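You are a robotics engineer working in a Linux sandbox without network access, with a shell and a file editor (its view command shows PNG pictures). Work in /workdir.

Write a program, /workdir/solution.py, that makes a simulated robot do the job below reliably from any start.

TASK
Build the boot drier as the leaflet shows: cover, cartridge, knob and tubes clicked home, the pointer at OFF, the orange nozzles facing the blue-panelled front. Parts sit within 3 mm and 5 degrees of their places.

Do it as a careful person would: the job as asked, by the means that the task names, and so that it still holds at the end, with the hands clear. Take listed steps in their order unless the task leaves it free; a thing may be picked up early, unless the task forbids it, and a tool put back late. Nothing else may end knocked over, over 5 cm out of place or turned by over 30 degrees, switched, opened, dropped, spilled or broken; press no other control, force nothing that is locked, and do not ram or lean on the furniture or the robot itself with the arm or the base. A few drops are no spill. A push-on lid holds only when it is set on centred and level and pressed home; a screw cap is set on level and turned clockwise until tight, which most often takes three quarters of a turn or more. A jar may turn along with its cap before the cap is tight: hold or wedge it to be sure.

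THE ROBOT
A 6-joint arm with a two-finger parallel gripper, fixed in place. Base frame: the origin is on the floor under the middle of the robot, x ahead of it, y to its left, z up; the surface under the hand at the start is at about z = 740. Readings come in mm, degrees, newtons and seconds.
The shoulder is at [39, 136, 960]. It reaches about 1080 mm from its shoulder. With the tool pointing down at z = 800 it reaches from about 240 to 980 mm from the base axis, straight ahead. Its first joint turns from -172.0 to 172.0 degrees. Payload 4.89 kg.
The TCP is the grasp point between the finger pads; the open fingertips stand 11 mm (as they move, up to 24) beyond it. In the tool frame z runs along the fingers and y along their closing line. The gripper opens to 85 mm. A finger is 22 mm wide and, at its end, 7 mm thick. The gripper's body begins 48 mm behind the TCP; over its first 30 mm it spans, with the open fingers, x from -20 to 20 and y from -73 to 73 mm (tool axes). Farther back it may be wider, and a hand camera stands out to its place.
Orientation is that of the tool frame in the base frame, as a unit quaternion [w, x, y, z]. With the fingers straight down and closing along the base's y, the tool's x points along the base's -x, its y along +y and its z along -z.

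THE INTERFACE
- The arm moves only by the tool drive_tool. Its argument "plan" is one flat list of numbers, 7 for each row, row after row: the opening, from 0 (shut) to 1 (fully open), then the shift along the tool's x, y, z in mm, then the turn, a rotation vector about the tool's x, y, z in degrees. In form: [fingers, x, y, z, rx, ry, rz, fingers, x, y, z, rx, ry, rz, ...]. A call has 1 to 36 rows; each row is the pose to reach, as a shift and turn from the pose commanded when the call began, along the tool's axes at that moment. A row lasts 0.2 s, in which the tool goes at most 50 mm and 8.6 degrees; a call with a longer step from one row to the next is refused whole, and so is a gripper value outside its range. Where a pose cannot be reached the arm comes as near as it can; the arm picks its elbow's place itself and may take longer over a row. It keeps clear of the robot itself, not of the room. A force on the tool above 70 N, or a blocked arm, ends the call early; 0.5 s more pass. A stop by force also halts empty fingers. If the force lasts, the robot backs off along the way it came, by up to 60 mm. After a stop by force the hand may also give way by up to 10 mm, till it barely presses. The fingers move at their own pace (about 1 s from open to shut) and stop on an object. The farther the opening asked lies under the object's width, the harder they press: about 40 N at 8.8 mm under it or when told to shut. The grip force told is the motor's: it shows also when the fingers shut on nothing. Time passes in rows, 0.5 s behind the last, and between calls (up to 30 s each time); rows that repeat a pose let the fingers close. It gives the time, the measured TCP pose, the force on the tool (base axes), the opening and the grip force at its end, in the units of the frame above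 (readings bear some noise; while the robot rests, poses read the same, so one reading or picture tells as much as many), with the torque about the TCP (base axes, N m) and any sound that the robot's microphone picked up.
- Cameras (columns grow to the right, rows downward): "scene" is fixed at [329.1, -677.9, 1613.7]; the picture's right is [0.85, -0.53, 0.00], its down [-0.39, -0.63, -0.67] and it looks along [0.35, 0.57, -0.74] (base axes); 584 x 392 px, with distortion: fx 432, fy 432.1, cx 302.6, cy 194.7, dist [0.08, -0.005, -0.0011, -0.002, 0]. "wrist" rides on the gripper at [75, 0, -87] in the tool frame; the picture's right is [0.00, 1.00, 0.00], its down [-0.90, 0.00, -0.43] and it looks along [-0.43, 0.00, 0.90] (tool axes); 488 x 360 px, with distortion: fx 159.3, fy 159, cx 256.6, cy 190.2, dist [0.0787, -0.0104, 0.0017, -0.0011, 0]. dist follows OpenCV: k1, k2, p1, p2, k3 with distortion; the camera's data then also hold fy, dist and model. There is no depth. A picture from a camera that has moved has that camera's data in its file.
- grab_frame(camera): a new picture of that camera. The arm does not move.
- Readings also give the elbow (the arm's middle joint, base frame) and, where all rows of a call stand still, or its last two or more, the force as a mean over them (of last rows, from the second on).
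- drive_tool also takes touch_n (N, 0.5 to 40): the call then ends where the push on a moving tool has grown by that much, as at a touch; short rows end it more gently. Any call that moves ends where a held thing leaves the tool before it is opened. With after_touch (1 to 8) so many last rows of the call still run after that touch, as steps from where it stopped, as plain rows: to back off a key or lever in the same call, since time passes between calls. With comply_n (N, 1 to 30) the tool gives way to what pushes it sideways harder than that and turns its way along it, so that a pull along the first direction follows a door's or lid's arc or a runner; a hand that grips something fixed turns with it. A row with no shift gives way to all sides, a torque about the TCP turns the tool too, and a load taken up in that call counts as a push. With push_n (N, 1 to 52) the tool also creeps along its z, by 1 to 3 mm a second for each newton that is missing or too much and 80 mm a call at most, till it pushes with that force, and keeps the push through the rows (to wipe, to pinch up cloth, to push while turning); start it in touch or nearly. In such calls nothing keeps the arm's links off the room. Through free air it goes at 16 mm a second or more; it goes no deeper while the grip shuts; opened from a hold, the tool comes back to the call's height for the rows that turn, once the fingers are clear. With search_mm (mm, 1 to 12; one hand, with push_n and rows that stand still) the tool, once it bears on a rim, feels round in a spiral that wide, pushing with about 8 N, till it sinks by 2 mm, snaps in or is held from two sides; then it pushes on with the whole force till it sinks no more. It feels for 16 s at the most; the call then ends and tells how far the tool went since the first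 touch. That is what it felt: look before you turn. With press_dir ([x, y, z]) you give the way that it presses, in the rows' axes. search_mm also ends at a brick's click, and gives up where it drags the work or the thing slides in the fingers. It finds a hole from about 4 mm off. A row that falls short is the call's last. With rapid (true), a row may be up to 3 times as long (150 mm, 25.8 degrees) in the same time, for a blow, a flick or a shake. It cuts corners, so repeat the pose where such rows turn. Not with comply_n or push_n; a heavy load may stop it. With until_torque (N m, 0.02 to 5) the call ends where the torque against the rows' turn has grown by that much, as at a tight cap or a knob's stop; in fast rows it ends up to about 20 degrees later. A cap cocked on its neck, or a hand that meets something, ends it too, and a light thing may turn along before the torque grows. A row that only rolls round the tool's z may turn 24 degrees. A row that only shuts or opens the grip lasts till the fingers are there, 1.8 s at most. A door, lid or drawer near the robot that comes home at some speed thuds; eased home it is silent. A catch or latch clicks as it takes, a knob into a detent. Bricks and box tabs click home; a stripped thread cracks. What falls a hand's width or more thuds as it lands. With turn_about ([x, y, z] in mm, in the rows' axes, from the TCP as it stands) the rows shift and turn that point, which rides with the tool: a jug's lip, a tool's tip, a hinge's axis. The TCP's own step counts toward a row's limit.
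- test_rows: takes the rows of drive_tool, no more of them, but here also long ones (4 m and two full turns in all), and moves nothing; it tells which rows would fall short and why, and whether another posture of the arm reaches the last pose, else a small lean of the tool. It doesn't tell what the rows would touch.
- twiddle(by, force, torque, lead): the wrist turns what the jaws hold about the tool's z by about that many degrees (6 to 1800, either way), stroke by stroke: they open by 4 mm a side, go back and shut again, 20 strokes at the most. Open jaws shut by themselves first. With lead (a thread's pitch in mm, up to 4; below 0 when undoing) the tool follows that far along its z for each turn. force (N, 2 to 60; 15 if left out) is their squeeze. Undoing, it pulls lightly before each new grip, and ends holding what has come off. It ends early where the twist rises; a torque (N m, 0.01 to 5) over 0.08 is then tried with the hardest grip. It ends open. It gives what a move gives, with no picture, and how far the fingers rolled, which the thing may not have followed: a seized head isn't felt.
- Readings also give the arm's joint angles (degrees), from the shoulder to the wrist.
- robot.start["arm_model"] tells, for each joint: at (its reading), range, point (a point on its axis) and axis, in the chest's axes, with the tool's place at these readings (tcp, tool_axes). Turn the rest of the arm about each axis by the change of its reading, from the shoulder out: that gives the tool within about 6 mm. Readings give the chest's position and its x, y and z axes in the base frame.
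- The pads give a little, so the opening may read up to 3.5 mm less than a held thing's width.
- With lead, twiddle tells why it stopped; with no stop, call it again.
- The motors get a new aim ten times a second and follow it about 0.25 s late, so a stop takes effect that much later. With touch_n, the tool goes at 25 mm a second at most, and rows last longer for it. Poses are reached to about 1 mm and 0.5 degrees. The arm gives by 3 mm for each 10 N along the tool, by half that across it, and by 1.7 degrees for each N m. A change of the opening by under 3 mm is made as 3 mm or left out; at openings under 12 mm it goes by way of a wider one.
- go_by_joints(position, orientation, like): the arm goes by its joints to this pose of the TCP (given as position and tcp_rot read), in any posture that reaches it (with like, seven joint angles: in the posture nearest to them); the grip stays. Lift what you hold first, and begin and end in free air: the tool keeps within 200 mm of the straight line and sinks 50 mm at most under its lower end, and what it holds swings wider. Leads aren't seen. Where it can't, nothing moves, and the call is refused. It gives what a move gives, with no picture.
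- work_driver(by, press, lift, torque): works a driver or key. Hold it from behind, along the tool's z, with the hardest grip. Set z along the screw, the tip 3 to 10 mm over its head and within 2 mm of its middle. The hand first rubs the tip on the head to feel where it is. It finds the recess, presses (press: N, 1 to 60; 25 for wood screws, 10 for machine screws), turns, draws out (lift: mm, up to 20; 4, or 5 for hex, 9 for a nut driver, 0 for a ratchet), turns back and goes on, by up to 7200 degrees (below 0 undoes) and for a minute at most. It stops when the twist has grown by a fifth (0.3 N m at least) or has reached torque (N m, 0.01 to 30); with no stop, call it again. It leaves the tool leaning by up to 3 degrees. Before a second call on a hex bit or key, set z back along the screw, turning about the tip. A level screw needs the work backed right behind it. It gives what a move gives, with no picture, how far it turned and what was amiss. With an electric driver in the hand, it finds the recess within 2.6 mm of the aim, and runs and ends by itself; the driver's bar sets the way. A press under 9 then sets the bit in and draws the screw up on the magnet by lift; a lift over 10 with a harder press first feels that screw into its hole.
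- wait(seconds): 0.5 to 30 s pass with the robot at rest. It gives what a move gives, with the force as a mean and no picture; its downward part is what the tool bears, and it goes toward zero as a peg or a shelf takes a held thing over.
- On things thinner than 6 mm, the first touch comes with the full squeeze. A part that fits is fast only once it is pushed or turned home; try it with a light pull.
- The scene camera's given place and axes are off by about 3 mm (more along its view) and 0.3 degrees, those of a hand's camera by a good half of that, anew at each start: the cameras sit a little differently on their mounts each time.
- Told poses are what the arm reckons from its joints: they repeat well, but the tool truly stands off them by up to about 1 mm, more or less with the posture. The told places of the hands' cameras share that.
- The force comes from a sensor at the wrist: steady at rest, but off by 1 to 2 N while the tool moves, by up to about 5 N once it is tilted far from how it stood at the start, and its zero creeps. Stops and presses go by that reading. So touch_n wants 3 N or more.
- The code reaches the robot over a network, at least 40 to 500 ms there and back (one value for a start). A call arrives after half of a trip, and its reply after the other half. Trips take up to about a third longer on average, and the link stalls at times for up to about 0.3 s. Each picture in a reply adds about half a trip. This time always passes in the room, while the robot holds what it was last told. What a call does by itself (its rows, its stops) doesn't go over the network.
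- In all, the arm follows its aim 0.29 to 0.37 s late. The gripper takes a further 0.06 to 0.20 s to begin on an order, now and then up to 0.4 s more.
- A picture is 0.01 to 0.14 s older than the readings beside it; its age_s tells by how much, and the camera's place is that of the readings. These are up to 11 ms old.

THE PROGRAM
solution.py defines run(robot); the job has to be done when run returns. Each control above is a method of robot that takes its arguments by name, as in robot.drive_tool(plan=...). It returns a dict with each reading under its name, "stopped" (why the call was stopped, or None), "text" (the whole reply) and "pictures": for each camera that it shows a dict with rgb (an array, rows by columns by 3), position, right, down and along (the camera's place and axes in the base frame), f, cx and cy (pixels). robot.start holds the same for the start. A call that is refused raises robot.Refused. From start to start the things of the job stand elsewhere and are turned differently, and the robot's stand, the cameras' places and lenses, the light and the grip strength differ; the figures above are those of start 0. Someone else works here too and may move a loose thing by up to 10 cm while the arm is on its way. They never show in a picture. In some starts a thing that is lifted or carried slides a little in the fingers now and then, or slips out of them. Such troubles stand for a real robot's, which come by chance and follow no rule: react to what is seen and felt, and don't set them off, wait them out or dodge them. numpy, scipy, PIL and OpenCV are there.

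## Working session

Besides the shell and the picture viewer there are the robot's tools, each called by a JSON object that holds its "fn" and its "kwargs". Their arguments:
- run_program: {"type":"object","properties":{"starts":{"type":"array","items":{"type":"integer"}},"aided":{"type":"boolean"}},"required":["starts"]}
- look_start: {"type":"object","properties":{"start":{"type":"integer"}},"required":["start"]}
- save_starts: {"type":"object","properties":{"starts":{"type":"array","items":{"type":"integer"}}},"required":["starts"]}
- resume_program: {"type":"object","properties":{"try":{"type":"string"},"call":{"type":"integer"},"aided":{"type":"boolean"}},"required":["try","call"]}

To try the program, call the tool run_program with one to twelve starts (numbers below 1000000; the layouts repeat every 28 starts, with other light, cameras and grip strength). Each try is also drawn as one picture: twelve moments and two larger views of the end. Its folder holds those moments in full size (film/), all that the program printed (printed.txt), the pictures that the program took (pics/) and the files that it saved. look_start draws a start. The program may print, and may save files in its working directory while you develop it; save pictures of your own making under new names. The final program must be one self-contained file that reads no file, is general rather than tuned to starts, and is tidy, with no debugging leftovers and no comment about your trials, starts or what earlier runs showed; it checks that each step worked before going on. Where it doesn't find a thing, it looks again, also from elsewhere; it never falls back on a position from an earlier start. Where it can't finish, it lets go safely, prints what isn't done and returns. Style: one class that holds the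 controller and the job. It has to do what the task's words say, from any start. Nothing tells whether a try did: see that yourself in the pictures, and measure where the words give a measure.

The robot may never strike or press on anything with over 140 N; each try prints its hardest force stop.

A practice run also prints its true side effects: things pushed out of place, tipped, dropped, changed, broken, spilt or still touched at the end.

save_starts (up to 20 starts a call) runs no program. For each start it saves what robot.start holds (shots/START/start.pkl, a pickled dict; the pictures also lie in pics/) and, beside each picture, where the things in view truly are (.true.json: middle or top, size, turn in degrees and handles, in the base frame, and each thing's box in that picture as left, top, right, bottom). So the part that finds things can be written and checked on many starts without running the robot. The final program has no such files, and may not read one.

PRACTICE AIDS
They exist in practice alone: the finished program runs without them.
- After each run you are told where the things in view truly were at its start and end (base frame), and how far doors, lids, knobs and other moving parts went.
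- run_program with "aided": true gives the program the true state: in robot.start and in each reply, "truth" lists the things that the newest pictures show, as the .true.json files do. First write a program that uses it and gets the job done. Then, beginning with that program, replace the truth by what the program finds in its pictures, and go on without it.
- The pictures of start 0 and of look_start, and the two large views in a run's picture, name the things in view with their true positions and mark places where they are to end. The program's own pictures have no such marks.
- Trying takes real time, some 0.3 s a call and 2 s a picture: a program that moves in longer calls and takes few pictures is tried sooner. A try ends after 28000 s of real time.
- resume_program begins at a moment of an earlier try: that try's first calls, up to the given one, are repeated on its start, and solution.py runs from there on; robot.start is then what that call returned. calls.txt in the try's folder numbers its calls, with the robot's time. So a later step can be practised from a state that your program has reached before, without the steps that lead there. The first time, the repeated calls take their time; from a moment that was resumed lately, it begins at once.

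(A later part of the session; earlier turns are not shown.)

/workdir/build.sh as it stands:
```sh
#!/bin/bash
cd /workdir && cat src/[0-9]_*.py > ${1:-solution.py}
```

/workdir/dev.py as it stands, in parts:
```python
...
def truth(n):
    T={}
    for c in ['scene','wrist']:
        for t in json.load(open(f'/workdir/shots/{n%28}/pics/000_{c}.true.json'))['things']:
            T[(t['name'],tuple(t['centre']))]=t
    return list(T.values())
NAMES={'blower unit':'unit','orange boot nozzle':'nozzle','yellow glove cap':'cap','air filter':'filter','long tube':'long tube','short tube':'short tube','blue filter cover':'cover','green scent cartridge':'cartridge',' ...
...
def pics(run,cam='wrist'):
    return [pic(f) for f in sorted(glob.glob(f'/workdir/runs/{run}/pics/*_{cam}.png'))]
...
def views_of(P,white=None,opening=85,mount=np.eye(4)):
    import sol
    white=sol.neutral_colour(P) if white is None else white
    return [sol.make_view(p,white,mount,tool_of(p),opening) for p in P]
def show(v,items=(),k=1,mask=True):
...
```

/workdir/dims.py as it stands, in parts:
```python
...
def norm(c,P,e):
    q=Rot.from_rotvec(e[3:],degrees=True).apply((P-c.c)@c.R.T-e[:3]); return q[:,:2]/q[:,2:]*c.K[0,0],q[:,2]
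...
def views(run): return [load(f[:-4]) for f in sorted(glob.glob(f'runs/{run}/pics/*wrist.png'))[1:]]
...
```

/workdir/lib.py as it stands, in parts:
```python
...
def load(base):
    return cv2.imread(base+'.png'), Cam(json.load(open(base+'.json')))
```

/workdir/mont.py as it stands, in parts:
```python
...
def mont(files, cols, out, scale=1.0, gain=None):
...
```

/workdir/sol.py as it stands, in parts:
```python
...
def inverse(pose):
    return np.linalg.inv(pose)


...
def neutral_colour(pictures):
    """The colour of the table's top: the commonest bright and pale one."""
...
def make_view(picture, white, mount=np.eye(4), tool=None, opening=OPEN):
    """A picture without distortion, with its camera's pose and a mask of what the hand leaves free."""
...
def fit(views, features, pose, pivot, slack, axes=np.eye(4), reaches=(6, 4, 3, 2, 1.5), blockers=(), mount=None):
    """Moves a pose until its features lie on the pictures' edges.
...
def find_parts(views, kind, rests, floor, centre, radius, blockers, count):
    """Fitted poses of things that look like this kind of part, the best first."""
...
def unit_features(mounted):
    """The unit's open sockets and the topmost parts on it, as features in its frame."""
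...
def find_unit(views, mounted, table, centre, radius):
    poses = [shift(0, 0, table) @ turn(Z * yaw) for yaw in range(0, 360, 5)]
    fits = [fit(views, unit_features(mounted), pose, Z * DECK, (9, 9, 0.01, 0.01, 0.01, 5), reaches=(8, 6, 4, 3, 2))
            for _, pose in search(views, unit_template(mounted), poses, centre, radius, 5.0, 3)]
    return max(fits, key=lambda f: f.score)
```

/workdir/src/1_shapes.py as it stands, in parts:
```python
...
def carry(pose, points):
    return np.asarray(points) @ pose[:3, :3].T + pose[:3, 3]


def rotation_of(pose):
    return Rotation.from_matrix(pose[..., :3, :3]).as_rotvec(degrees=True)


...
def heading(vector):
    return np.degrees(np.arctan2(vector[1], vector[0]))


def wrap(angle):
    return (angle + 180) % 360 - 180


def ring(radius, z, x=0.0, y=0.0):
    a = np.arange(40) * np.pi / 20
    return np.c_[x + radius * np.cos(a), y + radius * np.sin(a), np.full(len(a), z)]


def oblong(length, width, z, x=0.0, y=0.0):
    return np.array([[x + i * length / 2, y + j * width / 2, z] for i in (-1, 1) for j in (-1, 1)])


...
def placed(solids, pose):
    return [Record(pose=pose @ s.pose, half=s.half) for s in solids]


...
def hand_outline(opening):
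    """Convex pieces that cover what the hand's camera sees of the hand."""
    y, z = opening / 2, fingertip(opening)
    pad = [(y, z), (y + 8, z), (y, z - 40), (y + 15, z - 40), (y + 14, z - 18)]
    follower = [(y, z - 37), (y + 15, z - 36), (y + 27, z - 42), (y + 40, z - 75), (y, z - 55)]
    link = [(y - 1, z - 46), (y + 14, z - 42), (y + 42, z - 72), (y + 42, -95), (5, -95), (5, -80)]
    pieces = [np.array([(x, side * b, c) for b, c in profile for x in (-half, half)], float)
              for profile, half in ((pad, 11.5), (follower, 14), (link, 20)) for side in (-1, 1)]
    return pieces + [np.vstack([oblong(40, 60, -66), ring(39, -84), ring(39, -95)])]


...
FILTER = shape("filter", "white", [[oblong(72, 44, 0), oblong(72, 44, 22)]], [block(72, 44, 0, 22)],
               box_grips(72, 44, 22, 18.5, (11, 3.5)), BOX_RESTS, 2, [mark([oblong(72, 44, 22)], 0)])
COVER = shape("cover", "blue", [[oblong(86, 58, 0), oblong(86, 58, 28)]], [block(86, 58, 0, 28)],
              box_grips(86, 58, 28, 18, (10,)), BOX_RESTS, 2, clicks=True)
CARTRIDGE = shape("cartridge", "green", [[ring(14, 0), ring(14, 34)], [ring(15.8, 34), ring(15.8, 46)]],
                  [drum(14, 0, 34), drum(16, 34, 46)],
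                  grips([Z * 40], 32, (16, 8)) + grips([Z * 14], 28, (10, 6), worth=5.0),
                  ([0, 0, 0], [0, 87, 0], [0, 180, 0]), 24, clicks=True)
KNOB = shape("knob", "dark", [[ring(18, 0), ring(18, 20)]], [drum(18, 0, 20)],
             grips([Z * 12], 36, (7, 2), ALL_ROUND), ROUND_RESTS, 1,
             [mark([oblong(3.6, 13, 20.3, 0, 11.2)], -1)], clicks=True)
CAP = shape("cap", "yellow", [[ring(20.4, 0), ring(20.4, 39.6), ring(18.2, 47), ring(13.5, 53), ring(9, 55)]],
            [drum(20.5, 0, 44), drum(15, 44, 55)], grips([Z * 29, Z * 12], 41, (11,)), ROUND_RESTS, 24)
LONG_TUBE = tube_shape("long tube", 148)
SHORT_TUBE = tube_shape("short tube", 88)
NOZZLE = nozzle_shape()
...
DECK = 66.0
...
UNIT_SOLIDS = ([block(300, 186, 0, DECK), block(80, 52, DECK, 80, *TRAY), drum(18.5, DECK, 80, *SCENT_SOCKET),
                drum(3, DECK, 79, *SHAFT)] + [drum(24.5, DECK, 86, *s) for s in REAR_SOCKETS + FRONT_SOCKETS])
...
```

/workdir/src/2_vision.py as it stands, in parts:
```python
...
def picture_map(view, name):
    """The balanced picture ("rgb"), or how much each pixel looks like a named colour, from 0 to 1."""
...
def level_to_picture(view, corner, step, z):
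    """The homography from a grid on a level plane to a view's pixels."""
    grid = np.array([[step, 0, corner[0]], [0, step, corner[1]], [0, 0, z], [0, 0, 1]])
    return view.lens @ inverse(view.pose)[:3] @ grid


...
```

```bash
cd /workdir; cat dev.py; cat base.py; cat solution.py | tail -60; cat mont.py; cat t4.py
```

```text
import glob, json, pickle, numpy as np, cv2
def truth(n):
    T={}
    for c in ['scene','wrist']:
        for t in json.load(open(f'/workdir/shots/{n%28}/pics/000_{c}.true.json'))['things']:
            T[(t['name'],tuple(t['centre']))]=t
    return list(T.values())
NAMES={'blower unit':'unit','orange boot nozzle':'nozzle','yellow glove cap':'cap','air filter':'filter','long tube':'long tube','short tube':'short tube','blue filter cover':'cover','green scent cartridge':'cartridge','timer knob':'knob'}
def pic(f):
    d=json.load(open(f[:-4]+'.json')); d['rgb']=cv2.imread(f)[...,::-1].copy(); return d
def pics(run,cam='wrist'):
    return [pic(f) for f in sorted(glob.glob(f'/workdir/runs/{run}/pics/*_{cam}.png'))]
def tool_of(p):
    import sol
    CAM=np.eye(4); CAM[:3,:3]=np.array([[0,1,0],[-0.9024,0,-0.4309],[-0.4309,0,0.9024]]).T; CAM[:3,3]=75,0,-87
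    return sol.make_view(p,np.ones(3)).told@np.linalg.inv(CAM)
def views_of(P,white=None,opening=85,mount=np.eye(4)):
    import sol
    white=sol.neutral_colour(P) if white is None else white
    return [sol.make_view(p,white,mount,tool_of(p),opening) for p in P]
def show(v,items=(),k=1,mask=True):
    import sol
    I=np.clip(sol.picture_map(v,'rgb')[...,::-1]*190,0,255).astype(np.uint8)
    if mask: I[...,2]=np.where(v.free>0,I[...,2],np.minimum(I[...,2].astype(int)+60,255))
    I=cv2.resize(I,None,fx=k,fy=k,interpolation=cv2.INTER_CUBIC)
    for feats,pose in items:
        for f in feats:
            pts,_=sol.contour(v,f,pose)
            for u in (sol.project(v,sol.carry(pose,pts))+.5)*k-.5: cv2.circle(I,tuple(np.round(u).clip(-1e4,1e4).astype(int)),0 if k<3 else 1,(255,0,255),-1)
    return I
import numpy as np, cv2, json, pickle
from scipy.spatial.transform import Rotation as Rot
CAMP=np.array([75,0,-87.]); CAMR=np.array([[0,1,0],[-0.902,0,-0.431],[-0.431,0,0.902]])
def q2R(q): return Rot.from_quat([q[1],q[2],q[3],q[0]]).as_matrix()
def Rz(a): return Rot.from_euler('z',a,degrees=True).as_matrix()
def Ry(a): return Rot.from_euler('y',a,degrees=True).as_matrix()
def down(yaw,lean=0):
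    return Rz(yaw)@np.diag([-1.,1,-1])@Ry(lean)
def ik(p,R):
    W=np.array(p)-242*R[:,2]-[60,0,960]
    j1=np.arctan2(W[1],W[0])-np.arcsin(134/np.hypot(W[0],W[1]))
    M=Rot.from_euler('z',-j1).as_matrix()@R@down(0).T
    a,b,c=Rot.from_matrix(M).as_euler('YXZ')
    u=W[0]*np.cos(j1)+W[1]*np.sin(j1)-100*np.cos(a); z=W[2]+100*np.sin(a)
    cs=(u*u+z*z-425**2-392**2)/(2*425*392)
    if cs>0.98: return None
    j4=np.arccos(cs)
    j2=np.arctan2(u,z)-np.arctan2(392*np.sin(j4),425+392*np.cos(j4))
    return np.degrees([j1,j2,j4,a,b,c])
def wristR(j): return Rz(j[0])@Rot.from_euler('YXZ',j[3:],degrees=True).as_matrix()@down(0)
class A:
    def __init__(s,robot):
        s.r=robot; s.take(robot.start); s.g=min(1,s.o['width']/85); s.sync()
    def sync(s): s.P=s.p.copy(); s.C=s.R.copy()
    def take(s,o):
        s.o=o; s.p=np.array(o['position'],float); s.R=q2R(o['tcp_rot']); return o
    def move(s,p,R=None,g=None,step=45,ang=8,hold=0,**kw):
        R=s.C if R is None else R; p=np.array(p,float)
        if g is not None: s.g=g
        j0=ik(s.P,s.C); j1=ik(p,R)
        assert j1 is not None and abs(j1[5])<174,('unreachable',p,j1)
        n=max(1,int(np.ceil(max(np.linalg.norm(p-s.P)/step,(np.linalg.norm((j1-j0)[3:5])+abs((j1-j0)[0]+(j1-j0)[5]))/ang))))
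        poses=[(s.P+(p-s.P)*k/n,wristR(j0+(j1-j0)*k/n)) for k in range(1,n+1)]+[(p,R)]*hold
        while poses:
            ch=poses[:20] if n>20 and kw.get('touch_n') is None else poses[:36]; poses=poses[len(ch):]
            plan=[]
            for q,Q in ch: plan+=[s.g,*(s.C.T@(q-s.P)),*Rot.from_matrix(s.C.T@Q).as_rotvec(degrees=True)]
            o=s.take(s.r.drive_tool(plan=[float(x) for x in plan],**kw))
            if o['stopped'] or 'push_n' in kw: s.sync(); return o
            s.P,s.C=ch[-1]
        return o
    def lookat(s,tgt,az,el,dist,flip=False):
        a=np.array([np.cos(np.radians(az))*np.cos(np.radians(el)),np.sin(np.radians(az))*np.cos(np.radians(el)),-np.sin(np.radians(el))])
        h=np.array([np.cos(np.radians(az)),np.sin(np.radians(az)),0])
        dn=h*np.sin(np.radians(el))+np.array([0,0,np.cos(np.radians(el))])
        if flip: dn=-dn
        Rc=np.array([np.cross(dn,a),dn,a])
        u,_,vt=np.linalg.svd(Rc.T@CAMR); R=u@vt
        return np.array(tgt)-a*dist-R@CAMP,R
    def snap(s,cam='wrist'):
        return s.r.grab_frame(camera=cam)
    def truth(s,name,o=None):
        t=(o or s.r.start)['truth']
        return [x for x in t if name in x['name']]
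    M=Rot.from_euler('z',-j1).as_matrix()@R@down(0).T
    a,b,c=Rot.from_matrix(M).as_euler('YXZ')
    u=W[0]*np.cos(j1)+W[1]*np.sin(j1)-100*np.cos(a); z=W[2]+100*np.sin(a)
    cs=(u*u+z*z-425**2-392**2)/(2*425*392)
    if cs>0.98: return None
    j4=np.arccos(cs)
    j2=np.arctan2(u,z)-np.arctan2(392*np.sin(j4),425+392*np.cos(j4))
    return np.degrees([j1,j2,j4,a,b,c])
def wristR(j): return Rz(j[0])@Rot.from_euler('YXZ',j[3:],degrees=True).as_matrix()@down(0)
class A:
    def __init__(s,robot):
        s.r=robot; s.take(robot.start); s.g=min(1,s.o['width']/85); s.sync()
    def sync(s): s.P=s.p.copy(); s.C=s.R.copy()
    def take(s,o):
        s.o=o; s.p=np.array(o['position'],float); s.R=q2R(o['tcp_rot']); return o
    def move(s,p,R=None,g=None,step=45,ang=8,hold=0,**kw):
        R=s.C if R is None else R; p=np.array(p,float)
        if g is not None: s.g=g
        j0=ik(s.P,s.C); j1=ik(p,R)
        assert j1 is not None and abs(j1[5])<174,('unreachable',p,j1)
        n=max(1,int(np.ceil(max(np.linalg.norm(p-s.P)/step,(np.linalg.norm((j1-j0)[3:5])+abs((j1-j0)[0]+(j1-j0)[5]))/ang))))
        poses=[(s.P+(p-s.P)*k/n,wristR(j0+(j1-j0)*k/n)) for k in range(1,n+1)]+[(p,R)]*hold
        while poses:
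            ch=poses[:20] if n>20 and kw.get('touch_n') is None else poses[:36]; poses=poses[len(ch):]
            plan=[]
            for q,Q in ch: plan+=[s.g,*(s.C.T@(q-s.P)),*Rot.from_matrix(s.C.T@Q).as_rotvec(degrees=True)]
            o=s.take(s.r.drive_tool(plan=[float(x) for x in plan],**kw))
            if o['stopped'] or 'push_n' in kw: s.sync(); return o
            s.P,s.C=ch[-1]
        return o
    def lookat(s,tgt,az,el,dist,flip=False):
        a=np.array([np.cos(np.radians(az))*np.cos(np.radians(el)),np.sin(np.radians(az))*np.cos(np.radians(el)),-np.sin(np.radians(el))])
        h=np.array([np.cos(np.radians(az)),np.sin(np.radians(az)),0])
        dn=h*np.sin(np.radians(el))+np.array([0,0,np.cos(np.radians(el))])
        if flip: dn=-dn
        Rc=np.array([np.cross(dn,a),dn,a])
        u,_,vt=np.linalg.svd(Rc.T@CAMR); R=u@vt
        return np.array(tgt)-a*dist-R@CAMP,R
    def snap(s,cam='wrist'):
        return s.r.grab_frame(camera=cam)
    def truth(s,name,o=None):
        t=(o or s.r.start)['truth']
        return [x for x in t if name in x['name']]
def run(robot):
    a=A(robot)
    u=[t for t in a.truth('unit')]
    U=np.array(u[0]['centre']); th=np.degrees(np.arctan2(U[1],U[0]))
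    log=[]
    def shot(cam='wrist'):
        o=a.snap(cam); log.append({k:v for k,v in o.items() if k!='pictures'})
    a.move([*a.P[:2],1150])
    for r,z,l,das in ((480,1150,0,(33,11,-11,-33)),(720,1120,-12,(-33,-11,11,33))):
        for k,da in enumerate(das):
            az=th+da
            a.move([r*np.cos(np.radians(az)),r*np.sin(np.radians(az)),z],down(az,l)); shot()
            if r==480 and k in(0,3): shot('scene')
    a.move([*U[:2],1100],down(th+60))
    for da,l in ((60,-15),(-30,0),(-120,15)):
        R=down(th+da,l); a.move(np.array([*U[:2],806])-R@[20,0,135],R); shot()
    pickle.dump(log,open('log.pkl','wb'))
import sys, cv2, numpy as np
def mont(files, cols, out, scale=1.0, gain=None):
    ims=[]
    for f in files:
        im=cv2.imread(f) if isinstance(f,str) else f
        if gain: 
            im=np.clip(im.astype(np.float32)*(200/np.percentile(im,97)),0,255).astype(np.uint8)
        if scale!=1: im=cv2.resize(im,None,fx=scale,fy=scale,interpolation=cv2.INTER_CUBIC)
        ims.append(im)
    h=max(i.shape[0] for i in ims); w=max(i.shape[1] for i in ims)
    rows=(len(ims)+cols-1)//cols
    M=np.zeros((rows*h,cols*w,3),np.uint8)
    for k,im in enumerate(ims):
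        M[(k//cols)*h:(k//cols)*h+im.shape[0],(k%cols)*w:(k%cols)*w+im.shape[1]]=im
    cv2.imwrite(out,M)
import time; t=time.time()
from sol import *; from dev import *; from mont import mont
print(time.time()-t,[(k.name,len(k.grips)) for k in (FILTER,COVER,CARTRIDGE,KNOB,CAP,LONG_TUBE,SHORT_TUBE,NOZZLE)])
P=pics('006_start18')[1:]
out=[show(views_of([P[i]],opening=w)[0]) for i,w in ((0,85),(2,38.4),(3,0))]
V=views_of(pics('010_start14')[1:9])
g=lambda a:cv2.cvtColor((a*255).astype(np.uint8),cv2.COLOR_GRAY2BGR)
out+=[g(picture_map(V[3],c)) for c in ('white','dark','orange')]
mont(out,3,'tmp/m.png')
```

View /workdir/start0/pics/000_scene.png

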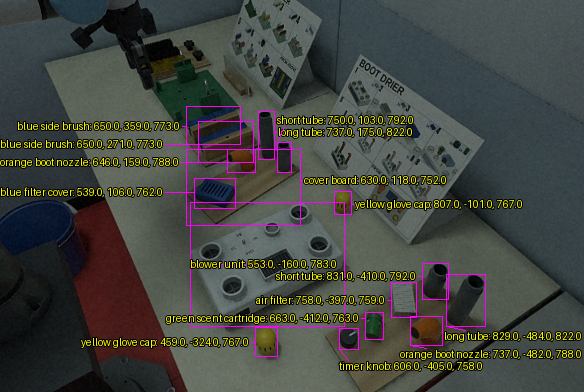

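```bash
cd /workdir; cat > t5.py <<'E'
from sol import *; from dev import *; from mont import mont
V=views_of(pics('010_start14')[1:12])
mont([show(v) for v in V[:9]],3,'tmp/m.png')
E
./build.sh sol.py; python t5.py
```

```text
(no output)
```

View /workdir/tmp/m.png

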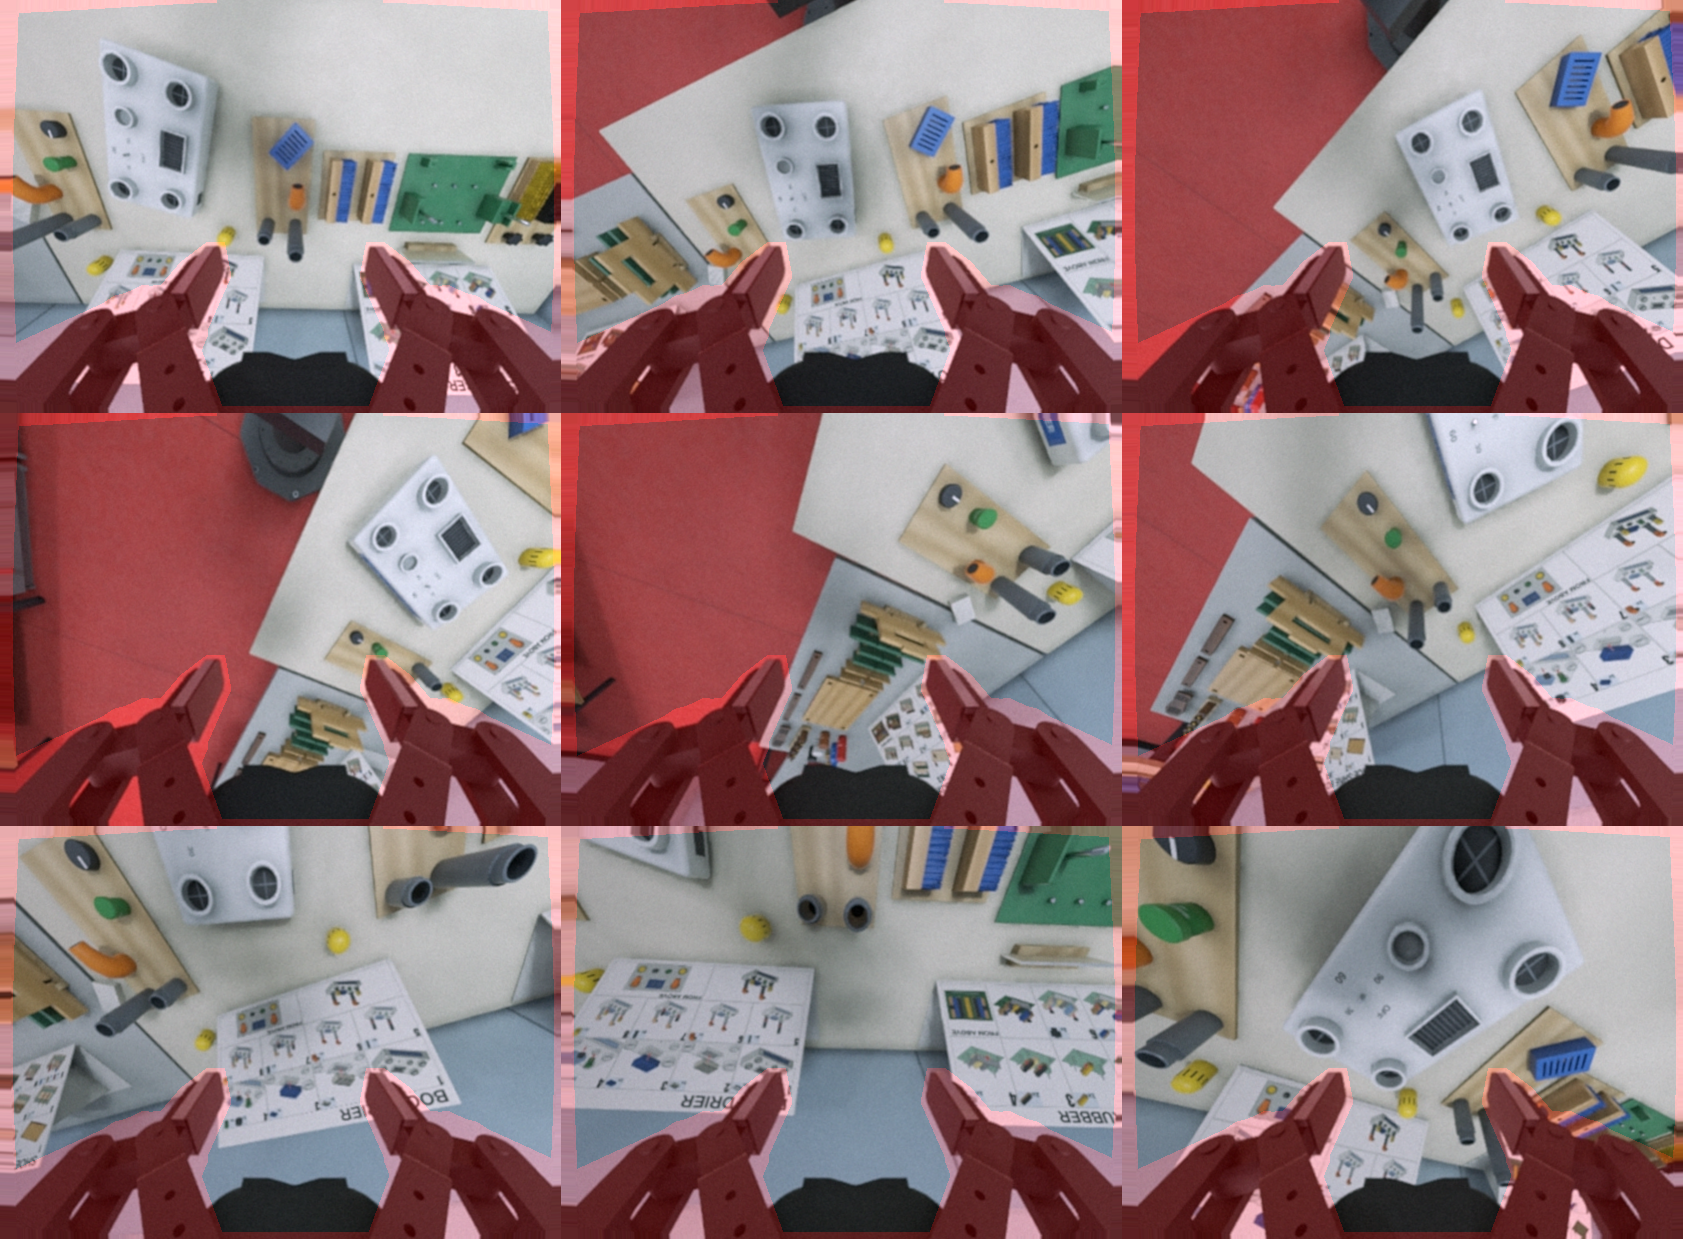

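```bash
cd /workdir; python - <<'E'
import re
s=open('src/1_shapes.py').read()
s=s.replace("return pieces + [np.vstack([oblong(40, 60, -66), ring(39, -84), ring(39, -95)])]","return pieces + [np.vstack([oblong(60, 76, -58), oblong(78, 80, -95)])]")
open('src/1_shapes.py','w').write(s)
E
cat > t6.py <<'E'
import time,sys
from sol import *; from dev import *; from mont import mont
K={k.name:k for k in (FILTER,COVER,CARTRIDGE,KNOB,CAP,LONG_TUBE,SHORT_TUBE,NOZZLE)}
for n in map(int,sys.argv[1:]):
    T=truth(n); P=pics(f'010_start{n}')
    V=views_of(P[1:12])
    t=time.time()
    u=find_unit(V[:8],[],740,(550,0),520)
    tu=[x for x in T if x['name']=='blower unit'][0]
    print(n,'unit',u.pose[:2,3]-tu['centre'][:2],wrap(heading(u.pose[:,0])-tu['yaw']) if 'yaw' in tu else tu,round(u.score,2),round(time.time()-t,1))
    t=time.time()
    u=fit(V,unit_features([]),u.pose,Z*DECK,(5,5,3,.01,.01,3),mount=np.eye(4),reaches=(4,3,2,1.5,1.5),blockers=())
    print('   cal',np.round(u.pose[:3,3]-[*tu['centre'][:2],740],2),round(u.score,2),np.round(u.mount[:3,3],2),np.round(rotation_of(u.mount),2),round(time.time()-t,1))
    B=placed(UNIT_SOLIDS,u.pose)
    for name,k in K.items():
        t=time.time()
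        F=find_parts(V[:8],k,k.rests[:2] if k is CARTRIDGE else k.rests[:1],740,u.pose[:2,3],620,B,6)
        tt=[x for x in T if NAMES.get(x['name'])==name]
        s=''
        for f in F[:4]:
            c=carry(f.pose,k.middle); d=min([np.linalg.norm(c-x['centre']) for x in tt] or [999])
            s+=f' | s{f.score:.2f} v{f.votes:.2f} d{d:.0f}'
        print('  ',name,len(tt),s,f'{time.time()-t:.1f}s')
E
./build.sh sol.py; python -c "
from dev import *
print(truth(0)[:2])"; python t6.py 0 14
```

```text
[{'name': 'blower unit', 'centre': [553.0, -160.0, 783.0], 'size': [300.0, 187.0, 86.0], 'yaw': 178.0, 'tilt': 0, 'foot_top_z': [740.0, 826.0], 'box': [34, 111, 172, 235]}, {'name': 'orange boot nozzle', 'centre': [646.0, 159.0, 788.0], 'size': [41.0, 76.0, 80.0], 'yaw': -80.0, 'tilt': 0, 'foot_top_z': [748.0, 828.0], 'box': [234, 201, 251, 221]}]
0 unit [ 0.82342286 -1.14645245] 0.16759934258303133 0.59 0.5
   cal [ 0.97  0.13 -0.59] 0.82 [ 0.14  0.25 -2.69] [-0.13  0.2   0.04] 0.2
   filter 1  | s0.70 v0.67 d1 | s0.26 v0.57 d336 | s0.23 v0.60 d197 | s0.23 v0.58 d509 0.5s
   cover 1  | s0.83 v0.73 d1 | s0.39 v0.48 d24 | s0.28 v0.37 d18 | s0.18 v0.39 d461 0.3s
   cartridge 1  | s0.57 v0.84 d3 | s0.33 v0.50 d869 | s0.26 v0.43 d862 | s0.23 v0.39 d301 0.7s
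   knob 1  | s0.69 v0.78 d3 | s0.58 v0.68 d527 | s0.54 v0.68 d225 | s0.54 v0.64 d237 0.2s
   cap 2  | s0.82 v0.80 d1 | s0.80 v0.82 d1 | s0.18 v0.22 d563 | s0.12 v0.23 d21 0.3s
   long tube 2  | s0.76 v0.70 d2 | s0.72 v0.70 d1 | s0.33 v0.47 d74 | s0.31 v0.53 d73 0.6s
   short tube 2  | s0.74 v0.72 d1 | s0.73 v0.74 d1 | s0.48 v0.67 d75 | s0.42 v0.72 d74 0.5s
   nozzle 2  | s0.76 v0.72 d2 | s0.70 v0.76 d2 | s0.56 v0.51 d12 | s0.35 v0.48 d35 0.6s
14 unit [-3.32932545  0.39274011] 0.5136256458800403 0.53 0.5
   cal [-0.89 -0.85  0.29] 0.8 [0.08 2.83 3.33] [ 0.05  0.21 -0.09] 0.2
   filter 1  | s0.54 v0.53 d2 | s0.24 v0.55 d1049 | s0.24 v0.54 d1034 | s0.21 v0.55 d264 0.4s
   cover 1  | s0.83 v0.73 d2 | s0.39 v0.35 d20 | s0.37 v0.36 d19 | s0.37 v0.45 d28 0.3s
   cartridge 1  | s0.67 v0.80 d4 | s0.38 v0.55 d821 | s0.38 v0.57 d856 | s0.33 v0.49 d811 0.7s
   knob 1  | s0.65 v0.76 d4 | s0.56 v0.72 d223 | s0.45 v0.64 d511 | s0.30 v0.72 d626 0.2s
   cap 2  | s0.79 v0.82 d1 | s0.72 v0.74 d2 | s0.72 v0.38 d2 | s0.13 v0.31 d471 0.3s
   long tube 2  | s0.70 v0.65 d1 | s0.66 v0.72 d2 | s0.30 v0.51 d72 | s0.26 v0.53 d75 0.5s
   short tube 2  | s0.66 v0.74 d2 | s0.66 v0.70 d1 | s0.41 v0.67 d74 | s0.39 v0.68 d75 0.4s
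   nozzle 2  | s0.73 v0.74 d2 | s0.72 v0.73 d1 | s0.42 v0.48 d16 | s0.30 v0.44 d15 0.6s
```

```bash
cd /workdir; python t6.py 3 12 20 22 23 26
```

```text
3 unit [ 1.20187434 -0.59540004] -0.30510248426938347 0.63 0.5
   cal [ 0.57 -0.01  0.17] 0.83 [-0.18  0.88 -2.73] [ 0.14 -0.01 -0.11] 0.2
   filter 1  | s0.73 v0.73 d1 | s0.33 v0.58 d863 | s0.32 v0.58 d599 | s0.29 v0.55 d482 0.5s
   cover 1  | s0.88 v0.70 d2 | s0.41 v0.45 d30 | s0.22 v0.40 d511 | s0.20 v0.46 d28 0.4s
   cartridge 1  | s0.76 v0.83 d3 | s0.29 v0.49 d840 | s0.26 v0.49 d834 | s0.26 v0.74 d8 0.7s
   knob 1  | s0.72 v0.71 d3 | s0.57 v0.71 d227 | s0.51 v0.68 d508 | s0.48 v0.65 d574 0.2s
   cap 2  | s0.85 v0.80 d3 | s0.84 v0.83 d1 | s0.20 v0.26 d618 | s0.19 v0.28 d32 0.4s
   long tube 2  | s0.77 v0.71 d3 | s0.76 v0.70 d2 | s0.36 v0.46 d359 | s0.35 v0.51 d73 0.6s
   short tube 2  | s0.76 v0.74 d3 | s0.74 v0.72 d2 | s0.46 v0.68 d74 | s0.44 v0.71 d74 0.5s
   nozzle 2  | s0.80 v0.71 d2 | s0.66 v0.75 d3 | s0.51 v0.46 d20 | s0.35 v0.47 d33 0.6s
12 unit [ 1.61631694 -2.04077043] 0.02045907336946584 0.66 0.5
   cal [-0.05 -1.17 -0.14] 0.85 [-1.67  0.25 -1.52] [0.18 0.06 0.23] 0.2
   filter 1  | s0.73 v0.60 d3 | s0.35 v0.52 d981 | s0.24 v0.55 d545 | s0.24 v0.57 d506 0.4s
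   cover 1  | s0.84 v0.72 d2 | s0.41 v0.46 d23 | s0.37 v0.43 d32 | s0.37 v0.40 d18 0.4s
   cartridge 1  | s0.57 v0.85 d5 | s0.42 v0.60 d1017 | s0.34 v0.55 d829 | s0.32 v0.62 d1007 0.7s
   knob 1  | s0.73 v0.74 d3 | s0.59 v0.69 d238 | s0.58 v0.72 d226 | s0.55 v0.68 d511 0.2s
   cap 2  | s0.88 v0.86 d3 | s0.76 v0.79 d2 | s0.31 v0.35 d9 | s0.16 v0.32 d741 0.3s
   long tube 2  | s0.79 v0.72 d3 | s0.79 v0.73 d2 | s0.52 v0.51 d10 | s0.42 v0.45 d73 0.6s
   short tube 2  | s0.77 v0.76 d2 | s0.74 v0.74 d2 | s0.52 v0.72 d76 | s0.47 v0.68 d73 0.5s
   nozzle 2  | s0.76 v0.74 d3 | s0.54 v0.68 d7 | s0.39 v0.49 d19 | s0.32 v0.46 d35 0.7s
20 unit [-1.69153291 -4.85236064] 0.24004526466080733 0.68 0.5
   cal [-1.12 -1.1   0.5 ] 0.91 [0.9  0.27 2.4 ] [0.03 0.14 0.02] 0.2
   filter 1  | s0.67 v0.60 d3 | s0.30 v0.57 d118 | s0.30 v0.50 d638 | s0.29 v0.55 d500 0.4s
   cover 1  | s0.91 v0.72 d1 | s0.44 v0.44 d30 | s0.37 v0.49 d27 | s0.22 v0.38 d22 0.3s
   cartridge 1  | s0.61 v0.84 d3 | s0.39 v0.51 d809 | s0.36 v0.76 d11 | s0.22 v0.51 d808 0.7s
   knob 1  | s0.80 v0.79 d2 | s0.50 v0.64 d534 | s0.46 v0.64 d465 | s0.36 v0.69 d628 0.2s
   cap 2  | s0.89 v0.69 d2 | s0.84 v0.81 d1 | s0.20 v0.36 d26 | s0.20 v0.25 d761 0.3s
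   long tube 2  | s0.79 v0.73 d2 | s0.77 v0.69 d1 | s0.37 v0.50 d397 | s0.37 v0.54 d75 0.7s
   short tube 2  | s0.74 v0.70 d1 | s0.73 v0.67 d2 | s0.49 v0.70 d73 | s0.47 v0.70 d76 0.5s
   nozzle 2  | s0.82 v0.76 d2 | s0.73 v0.76 d2 | s0.55 v0.55 d15 | s0.33 v0.51 d36 0.7s
22 unit [-0.41905604 -0.36048716] 0.2838724646189519 0.71 0.5
   cal [-0.18 -0.04  0.28] 0.75 [-0.57  1.16 -0.25] [ 0.09  0.07 -0.02] 0.2
   filter 1  | s0.74 v0.71 d1 | s0.34 v0.58 d517 | s0.24 v0.56 d1053 | s0.23 v0.61 d1072 0.4s
   cover 1  | s0.72 v0.72 d2 | s0.36 v0.49 d20 | s0.26 v0.43 d35 | s0.21 v0.32 d26 0.4s
   cartridge 1  | s0.52 v0.84 d1 | s0.39 v0.55 d1069 | s0.33 v0.55 d821 | s0.31 v0.81 d5 0.7s
   knob 1  | s0.63 v0.80 d3 | s0.59 v0.68 d237 | s0.56 v0.75 d510 | s0.56 v0.69 d224 0.2s
   cap 2  | s0.77 v0.77 d2 | s0.74 v0.82 d1 | s0.15 v0.22 d35 | s0.09 v0.19 d20 0.3s
   long tube 2  | s0.68 v0.71 d1 | s0.64 v0.71 d2 | s0.38 v0.48 d74 | s0.31 v0.49 d73 0.6s
   short tube 2  | s0.69 v0.74 d2 | s0.62 v0.73 d1 | s0.48 v0.70 d75 | s0.47 v0.73 d74 0.5s
   nozzle 2  | s0.67 v0.69 d2 | s0.51 v0.68 d6 | s0.35 v0.43 d17 | s0.28 v0.33 d28 0.6s
23 unit [-3.54703759  1.89622659] -0.002111132882532729 0.59 0.5
   cal [ 0.26  1.46 -0.22] 0.79 [ 0.21  4.19 -1.07] [ 0.02  0.19 -0.01] 0.2
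   filter 1  | s0.53 v0.72 d3 | s0.40 v0.58 d500 | s0.27 v0.60 d483 | s0.27 v0.56 d1134 0.4s
   cover 1  | s0.82 v0.73 d4 | s0.43 v0.44 d28 | s0.42 v0.47 d31 | s0.17 v0.35 d222 0.3s
   cartridge 1  | s0.65 v0.78 d4 | s0.36 v0.59 d835 | s0.29 v0.50 d821 | s0.29 v0.50 d825 0.6s
   knob 1  | s0.68 v0.81 d4 | s0.53 v0.72 d246 | s0.47 v0.66 d491 | s0.37 v0.63 d258 0.2s
   cap 2  | s0.80 v0.75 d3 | s0.78 v0.78 d3 | s0.17 v0.36 d26 | s0.15 v0.40 d20 0.3s
   long tube 2  | s0.67 v0.73 d4 | s0.67 v0.65 d3 | s0.34 v0.51 d78 | s0.28 v0.53 d72 0.6s
   short tube 2  | s0.67 v0.74 d4 | s0.66 v0.73 d3 | s0.41 v0.70 d72 | s0.36 v0.63 d76 0.4s
   nozzle 2  | s0.73 v0.74 d4 | s0.40 v0.74 d5 | s0.35 v0.48 d26 | s0.28 v0.43 d38 0.6s
26 unit [ 0.78038798 -4.4755191 ] -0.1709688626492607 0.63 0.5
   cal [ 1.44 -0.83  0.9 ] 0.75 [2.52 1.31 0.6 ] [0.2  0.03 0.1 ] 0.2
   filter 1  | s0.65 v0.62 d0 | s0.28 v0.62 d869 | s0.25 v0.54 d186 | s0.21 v0.53 d757 0.5s
   cover 1  | s0.81 v0.74 d0 | s0.58 v0.44 d456 | s0.45 v0.48 d20 | s0.43 v0.44 d30 0.3s
   cartridge 1  | s0.62 v0.81 d2 | s0.43 v0.53 d849 | s0.35 v0.37 d837 | s0.29 v0.45 d883 0.6s
   knob 1  | s0.60 v0.70 d4 | s0.52 v0.69 d232 | s0.43 v0.64 d534 | s0.40 v0.63 d602 0.2s
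   cap 2  | s0.75 v0.85 d2 | s0.74 v0.82 d1 | s0.16 v0.23 d201 | s0.12 v0.43 d20 0.2s
   long tube 2  | s0.63 v0.69 d2 | s0.60 v0.69 d2 | s0.32 v0.53 d73 | s0.28 v0.51 d76 0.6s
   short tube 2  | s0.59 v0.70 d2 | s0.59 v0.72 d1 | s0.38 v0.70 d75 | s0.35 v0.66 d75 0.4s
   nozzle 2  | s0.70 v0.76 d1 | s0.60 v0.74 d1 | s0.42 v0.57 d18 | s0.26 v0.45 d33 0.6s
```

```bash
cd /workdir
cat > t7.py <<'E'
import pickle
from sol import *; from dev import *
for n in range(28):
    T=truth(n); S=pickle.load(open(f'shots/{n}/start.pkl','rb'))
    tu=[x for x in T if x['name']=='blower unit'][0]
    az=lambda p:heading([p[0],p[1]])
    a0=az(S['position']); au=az(tu['centre'])
    ps=[x for x in T if x['name'] in NAMES]
    aa=[az(x['centre'])-au for x in ps]; rr=[np.hypot(*x['centre'][:2]) for x in ps]
    sc,wr=S['pictures']['scene'],S['pictures']['wrist']
    V=[make_view(sc,neutral_colour([sc])),views_of([wr])[0]]
    r=[]
    for vv in (V,V[:1],V[1:]):
        u=find_unit(vv,[],740,(550,0),620)
        r.append(f"{np.linalg.norm(u.pose[:2,3]-tu['centre'][:2]):.0f}/{u.score:.2f}")
    print(n,np.round(S['position']),f'start az {a0:.0f} unit az {au:.0f} r {np.hypot(*tu["centre"][:2]):.0f} parts az {min(aa):.0f}..{max(aa):.0f} r {min(rr):.0f}..{max(rr):.0f} dmax {max(np.hypot(*(np.array(x["centre"])-tu["centre"])[:2]) for x in ps):.0f} n{len(ps)}',r)
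E
python t7.py
```

```text
0 [ 466.  199. 1095.] start az 23 unit az -16 r 576 parts az -19..30 r 549..960 dmax 426 n13 ['1/0.79', '2/0.89', '5/0.35']
1 [ 437.  -21. 1011.] start az -3 unit az -44 r 719 parts az -26..21 r 502..921 dmax 382 n13 ['2/0.86', '3/0.92', '168/0.27']
2 [ 434. -395. 1022.] start az -42 unit az -30 r 573 parts az -28..32 r 472..967 dmax 424 n13 ['2/0.81', '2/0.95', '1/0.74']
3 [ 496.   57. 1110.] start az 7 unit az -25 r 712 parts az -24..27 r 583..1014 dmax 359 n13 ['2/0.49', '12/0.73', '1/0.90']
4 [ 471. -302. 1017.] start az -33 unit az -20 r 573 parts az -25..30 r 489..946 dmax 451 n13 ['8/0.57', '8/0.90', '2/0.71']
5 [ 363. -522. 1072.] start az -55 unit az -17 r 557 parts az -38..25 r 443..821 dmax 383 n13 ['5/0.54', '5/0.83', '159/0.24']
6 [ 472. -109. 1072.] start az -13 unit az -23 r 628 parts az -24..28 r 587..930 dmax 377 n13 ['1/0.46', '12/0.87', '0/0.78']
7 [ 530.  131. 1104.] start az 14 unit az -14 r 684 parts az -29..20 r 594..896 dmax 380 n13 ['2/0.79', '2/0.93', '2/0.68']
8 [ 555.  -12. 1096.] start az -1 unit az -26 r 485 parts az -18..42 r 472..891 dmax 455 n13 ['2/0.50', '2/0.85', '5/0.80']
9 [ 382. -263. 1102.] start az -35 unit az -29 r 657 parts az -29..25 r 520..967 dmax 368 n13 ['3/0.61', '4/0.91', '4/0.62']
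10 [ 205. -451. 1099.] start az -66 unit az -27 r 517 parts az -35..34 r 501..932 dmax 515 n13 ['4/0.75', '5/0.82', '209/0.16']
11 [ 551.  102. 1007.] start az 10 unit az -26 r 558 parts az -27..32 r 483..1042 dmax 496 n13 ['2/0.69', '5/0.87', '383/0.22']
12 [ 477. -346. 1066.] start az -36 unit az -45 r 670 parts az -32..22 r 467..932 dmax 406 n13 ['2/0.65', '7/0.82', '2/0.82']
13 [ 239. -368. 1044.] start az -57 unit az -25 r 627 parts az -25..30 r 439..869 dmax 322 n13 ['9/0.73', '9/0.91', '3/0.79']
14 [ 526.  125. 1094.] start az 13 unit az -31 r 531 parts az -18..34 r 453..971 dmax 446 n13 ['3/0.53', '4/0.88', '7/0.76']
15 [ 560.   27. 1101.] start az 3 unit az -13 r 624 parts az -27..30 r 375..920 dmax 363 n13 ['3/0.69', '4/0.88', '2/0.79']
16 [ 556.  -74. 1088.] start az -8 unit az -20 r 611 parts az -29..30 r 510..1004 dmax 435 n13 ['6/0.46', '8/0.87', '6/0.72']
17 [ 480.  -77. 1023.] start az -9 unit az -24 r 619 parts az -28..35 r 516..833 dmax 429 n13 ['1/0.59', '8/0.86', '1/0.83']
18 [ 479.  -85. 1048.] start az -10 unit az -24 r 619 parts az -29..27 r 463..903 dmax 330 n13 ['1/0.54', '5/0.87', '1/0.76']
19 [ 442. -110. 1079.] start az -14 unit az 4 r 601 parts az -27..25 r 601..945 dmax 429 n13 ['12/0.64', '12/0.87', '2/0.69']
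20 [ 531. -257. 1050.] start az -26 unit az -22 r 772 parts az -23..22 r 488..1060 dmax 355 n13 ['12/0.57', '12/0.89', '4/0.91']
21 [ 320. -325. 1062.] start az -45 unit az -18 r 612 parts az -24..29 r 479..902 dmax 369 n13 ['10/0.67', '10/0.85', '5/0.81']
22 [ 289.  427. 1053.] start az 56 unit az 45 r 743 parts az -32..24 r 577..921 dmax 393 n13 ['1/0.79', '1/0.88', '1/0.73']
23 [ 553.   -9. 1014.] start az -1 unit az -36 r 586 parts az -22..31 r 441..945 dmax 367 n13 ['4/0.84', '5/0.90', '215/0.21']
24 [ 429. -351. 1030.] start az -39 unit az -24 r 619 parts az -29..29 r 421..954 dmax 391 n13 ['14/0.56', '15/0.82', '3/0.86']
25 [ 416. -426. 1089.] start az -46 unit az -11 r 537 parts az -36..30 r 488..826 dmax 413 n13 ['94/0.40', '10/0.90', '4/0.72']
26 [ 397. -472. 1078.] start az -50 unit az -20 r 595 parts az -27..31 r 425..881 dmax 419 n13 ['7/0.62', '7/0.87', '285/0.23']
27 [ 550.  240. 1019.] start az 24 unit az -18 r 515 parts az -29..26 r 515..852 dmax 384 n13 ['4/0.55', '4/0.84', '89/0.33']
```

```bash
cd /workdir
cat >> src/2_vision.py <<'E'


def surface_points(views, table):
    """Points on whatever stands on the table, found where neighbouring views match in pattern."""
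    def blur(image):
        return cv2.blur(image, (7, 7))

    greys = [np.log(picture_map(v, "rgb")).mean(2).astype(np.float32) for v in views]
    eyes = np.array([v.pose[:3, 3] for v in views])
    rows, columns = greys[0].shape
    levels = table + np.arange(-18, 300, 6)
    clouds = []
    for view, grey, eye in zip(views, greys, eyes):
        mean = blur(grey)
        contrast = np.sqrt(np.maximum(blur(grey * grey) - mean ** 2, 1e-6))
        partners = np.argsort(np.linalg.norm(eyes - eye, axis=1))[1:5]
        best, height = np.zeros((2, rows, columns), np.float32)
        for z in levels:
            to_level = inverse(level_to_picture(view, (0, 0), 1, z))
            first, second = np.zeros((2, rows, columns), np.float32)
            for k in partners:
                h = level_to_picture(views[k], (0, 0), 1, z) @ to_level
                other, free = (cv2.warpPerspective(image, h, (columns, rows), flags=cv2.INTER_LINEAR | cv2.WARP_INVERSE_MAP)
                               for image in (greys[k], views[k].free))
                level = blur(other)
                match = free * (blur(grey * other) - mean * level) / (
                    contrast * np.sqrt(np.maximum(blur(other * other) - level ** 2, 1e-4)))
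                first, second = np.maximum(first, match), np.maximum(second, np.minimum(first, match))
            height[second > best] = z
            best = np.maximum(best, second)
        v, u = np.nonzero((best > 0.8) & (contrast > 0.04) & (view.free > 0) & (height > table + 16))
        rays = np.c_[u, v, np.ones(len(u))] @ (view.pose[:3, :3] @ inverse(view.lens)).T
        clouds.append(eye + rays * ((height[v, u] - eye[2]) / np.minimum(rays[:, 2], -0.05))[:, None])
    trees = [cKDTree(cloud) for cloud in clouds]
    points = np.vstack(clouds)
    points = points[np.unique(np.round(points / 6), axis=0, return_index=True)[1]]
    seen = sum(tree.query(points, 3, distance_upper_bound=7)[0][:, 2] < 7 for tree in trees)
    return points[seen >= 3]
E
cat > t8.py <<'E'
import time,sys
from sol import *; from dev import *; from mont import mont
out=[]
for n in map(int,sys.argv[1:]):
    T=truth(n); P=pics(f'010_start{n}')
    V=views_of(P[1:12])
    u=find_unit(V[:8],[],740,(550,0),520)
    u=fit(V,unit_features([]),u.pose,Z*DECK,(5,5,3,.01,.01,3),mount=np.eye(4),reaches=(4,3,2,1.5,1.5),blockers=())
    t=time.time(); pts=surface_points(V[:8],740); print(n,len(pts),time.time()-t)
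    c=u.pose[:2,3]+[100,0]; N=560; st=2.5
    I=np.zeros((N,N,3),np.uint8); corner=c-N*st/2
    acc=np.zeros((N,N,3),np.float32); cnt=np.zeros((N,N),np.float32)+1e-3
    for v in V[:8]:
        h=level_to_picture(v,corner,st,740); f=cv2.warpPerspective(v.free,h,(N,N),flags=17)
        acc+=cv2.warpPerspective(picture_map(v,'rgb').astype(np.float32),h,(N,N),flags=17)*f[...,None]; cnt+=f
    I=np.clip(acc/cnt[...,None]*110,0,255).astype(np.uint8)[...,::-1].copy()
    pts=pts[np.argsort(pts[:,2])]
    col=cv2.applyColorMap(np.clip((pts[:,2]-740)/280*255,0,255).astype(np.uint8)[:,None],cv2.COLORMAP_JET)[:,0]
    for p,k in zip(pts,col): cv2.circle(I,tuple(np.round((p[:2]-corner)/st).astype(int)),1,tuple(map(int,k)),-1)
    out.append(I[::-1].copy())
mont(out,3,'tmp/m.png')
E
./build.sh sol.py; python t8.py 0 3 12 14 20 26
```

```text
0 10077 5.958192586898804
3 9716 6.280317544937134
12 11518 4.945406198501587
14 9533 4.9125895500183105
20 9218 5.507402420043945
26 13362 6.250476360321045
```

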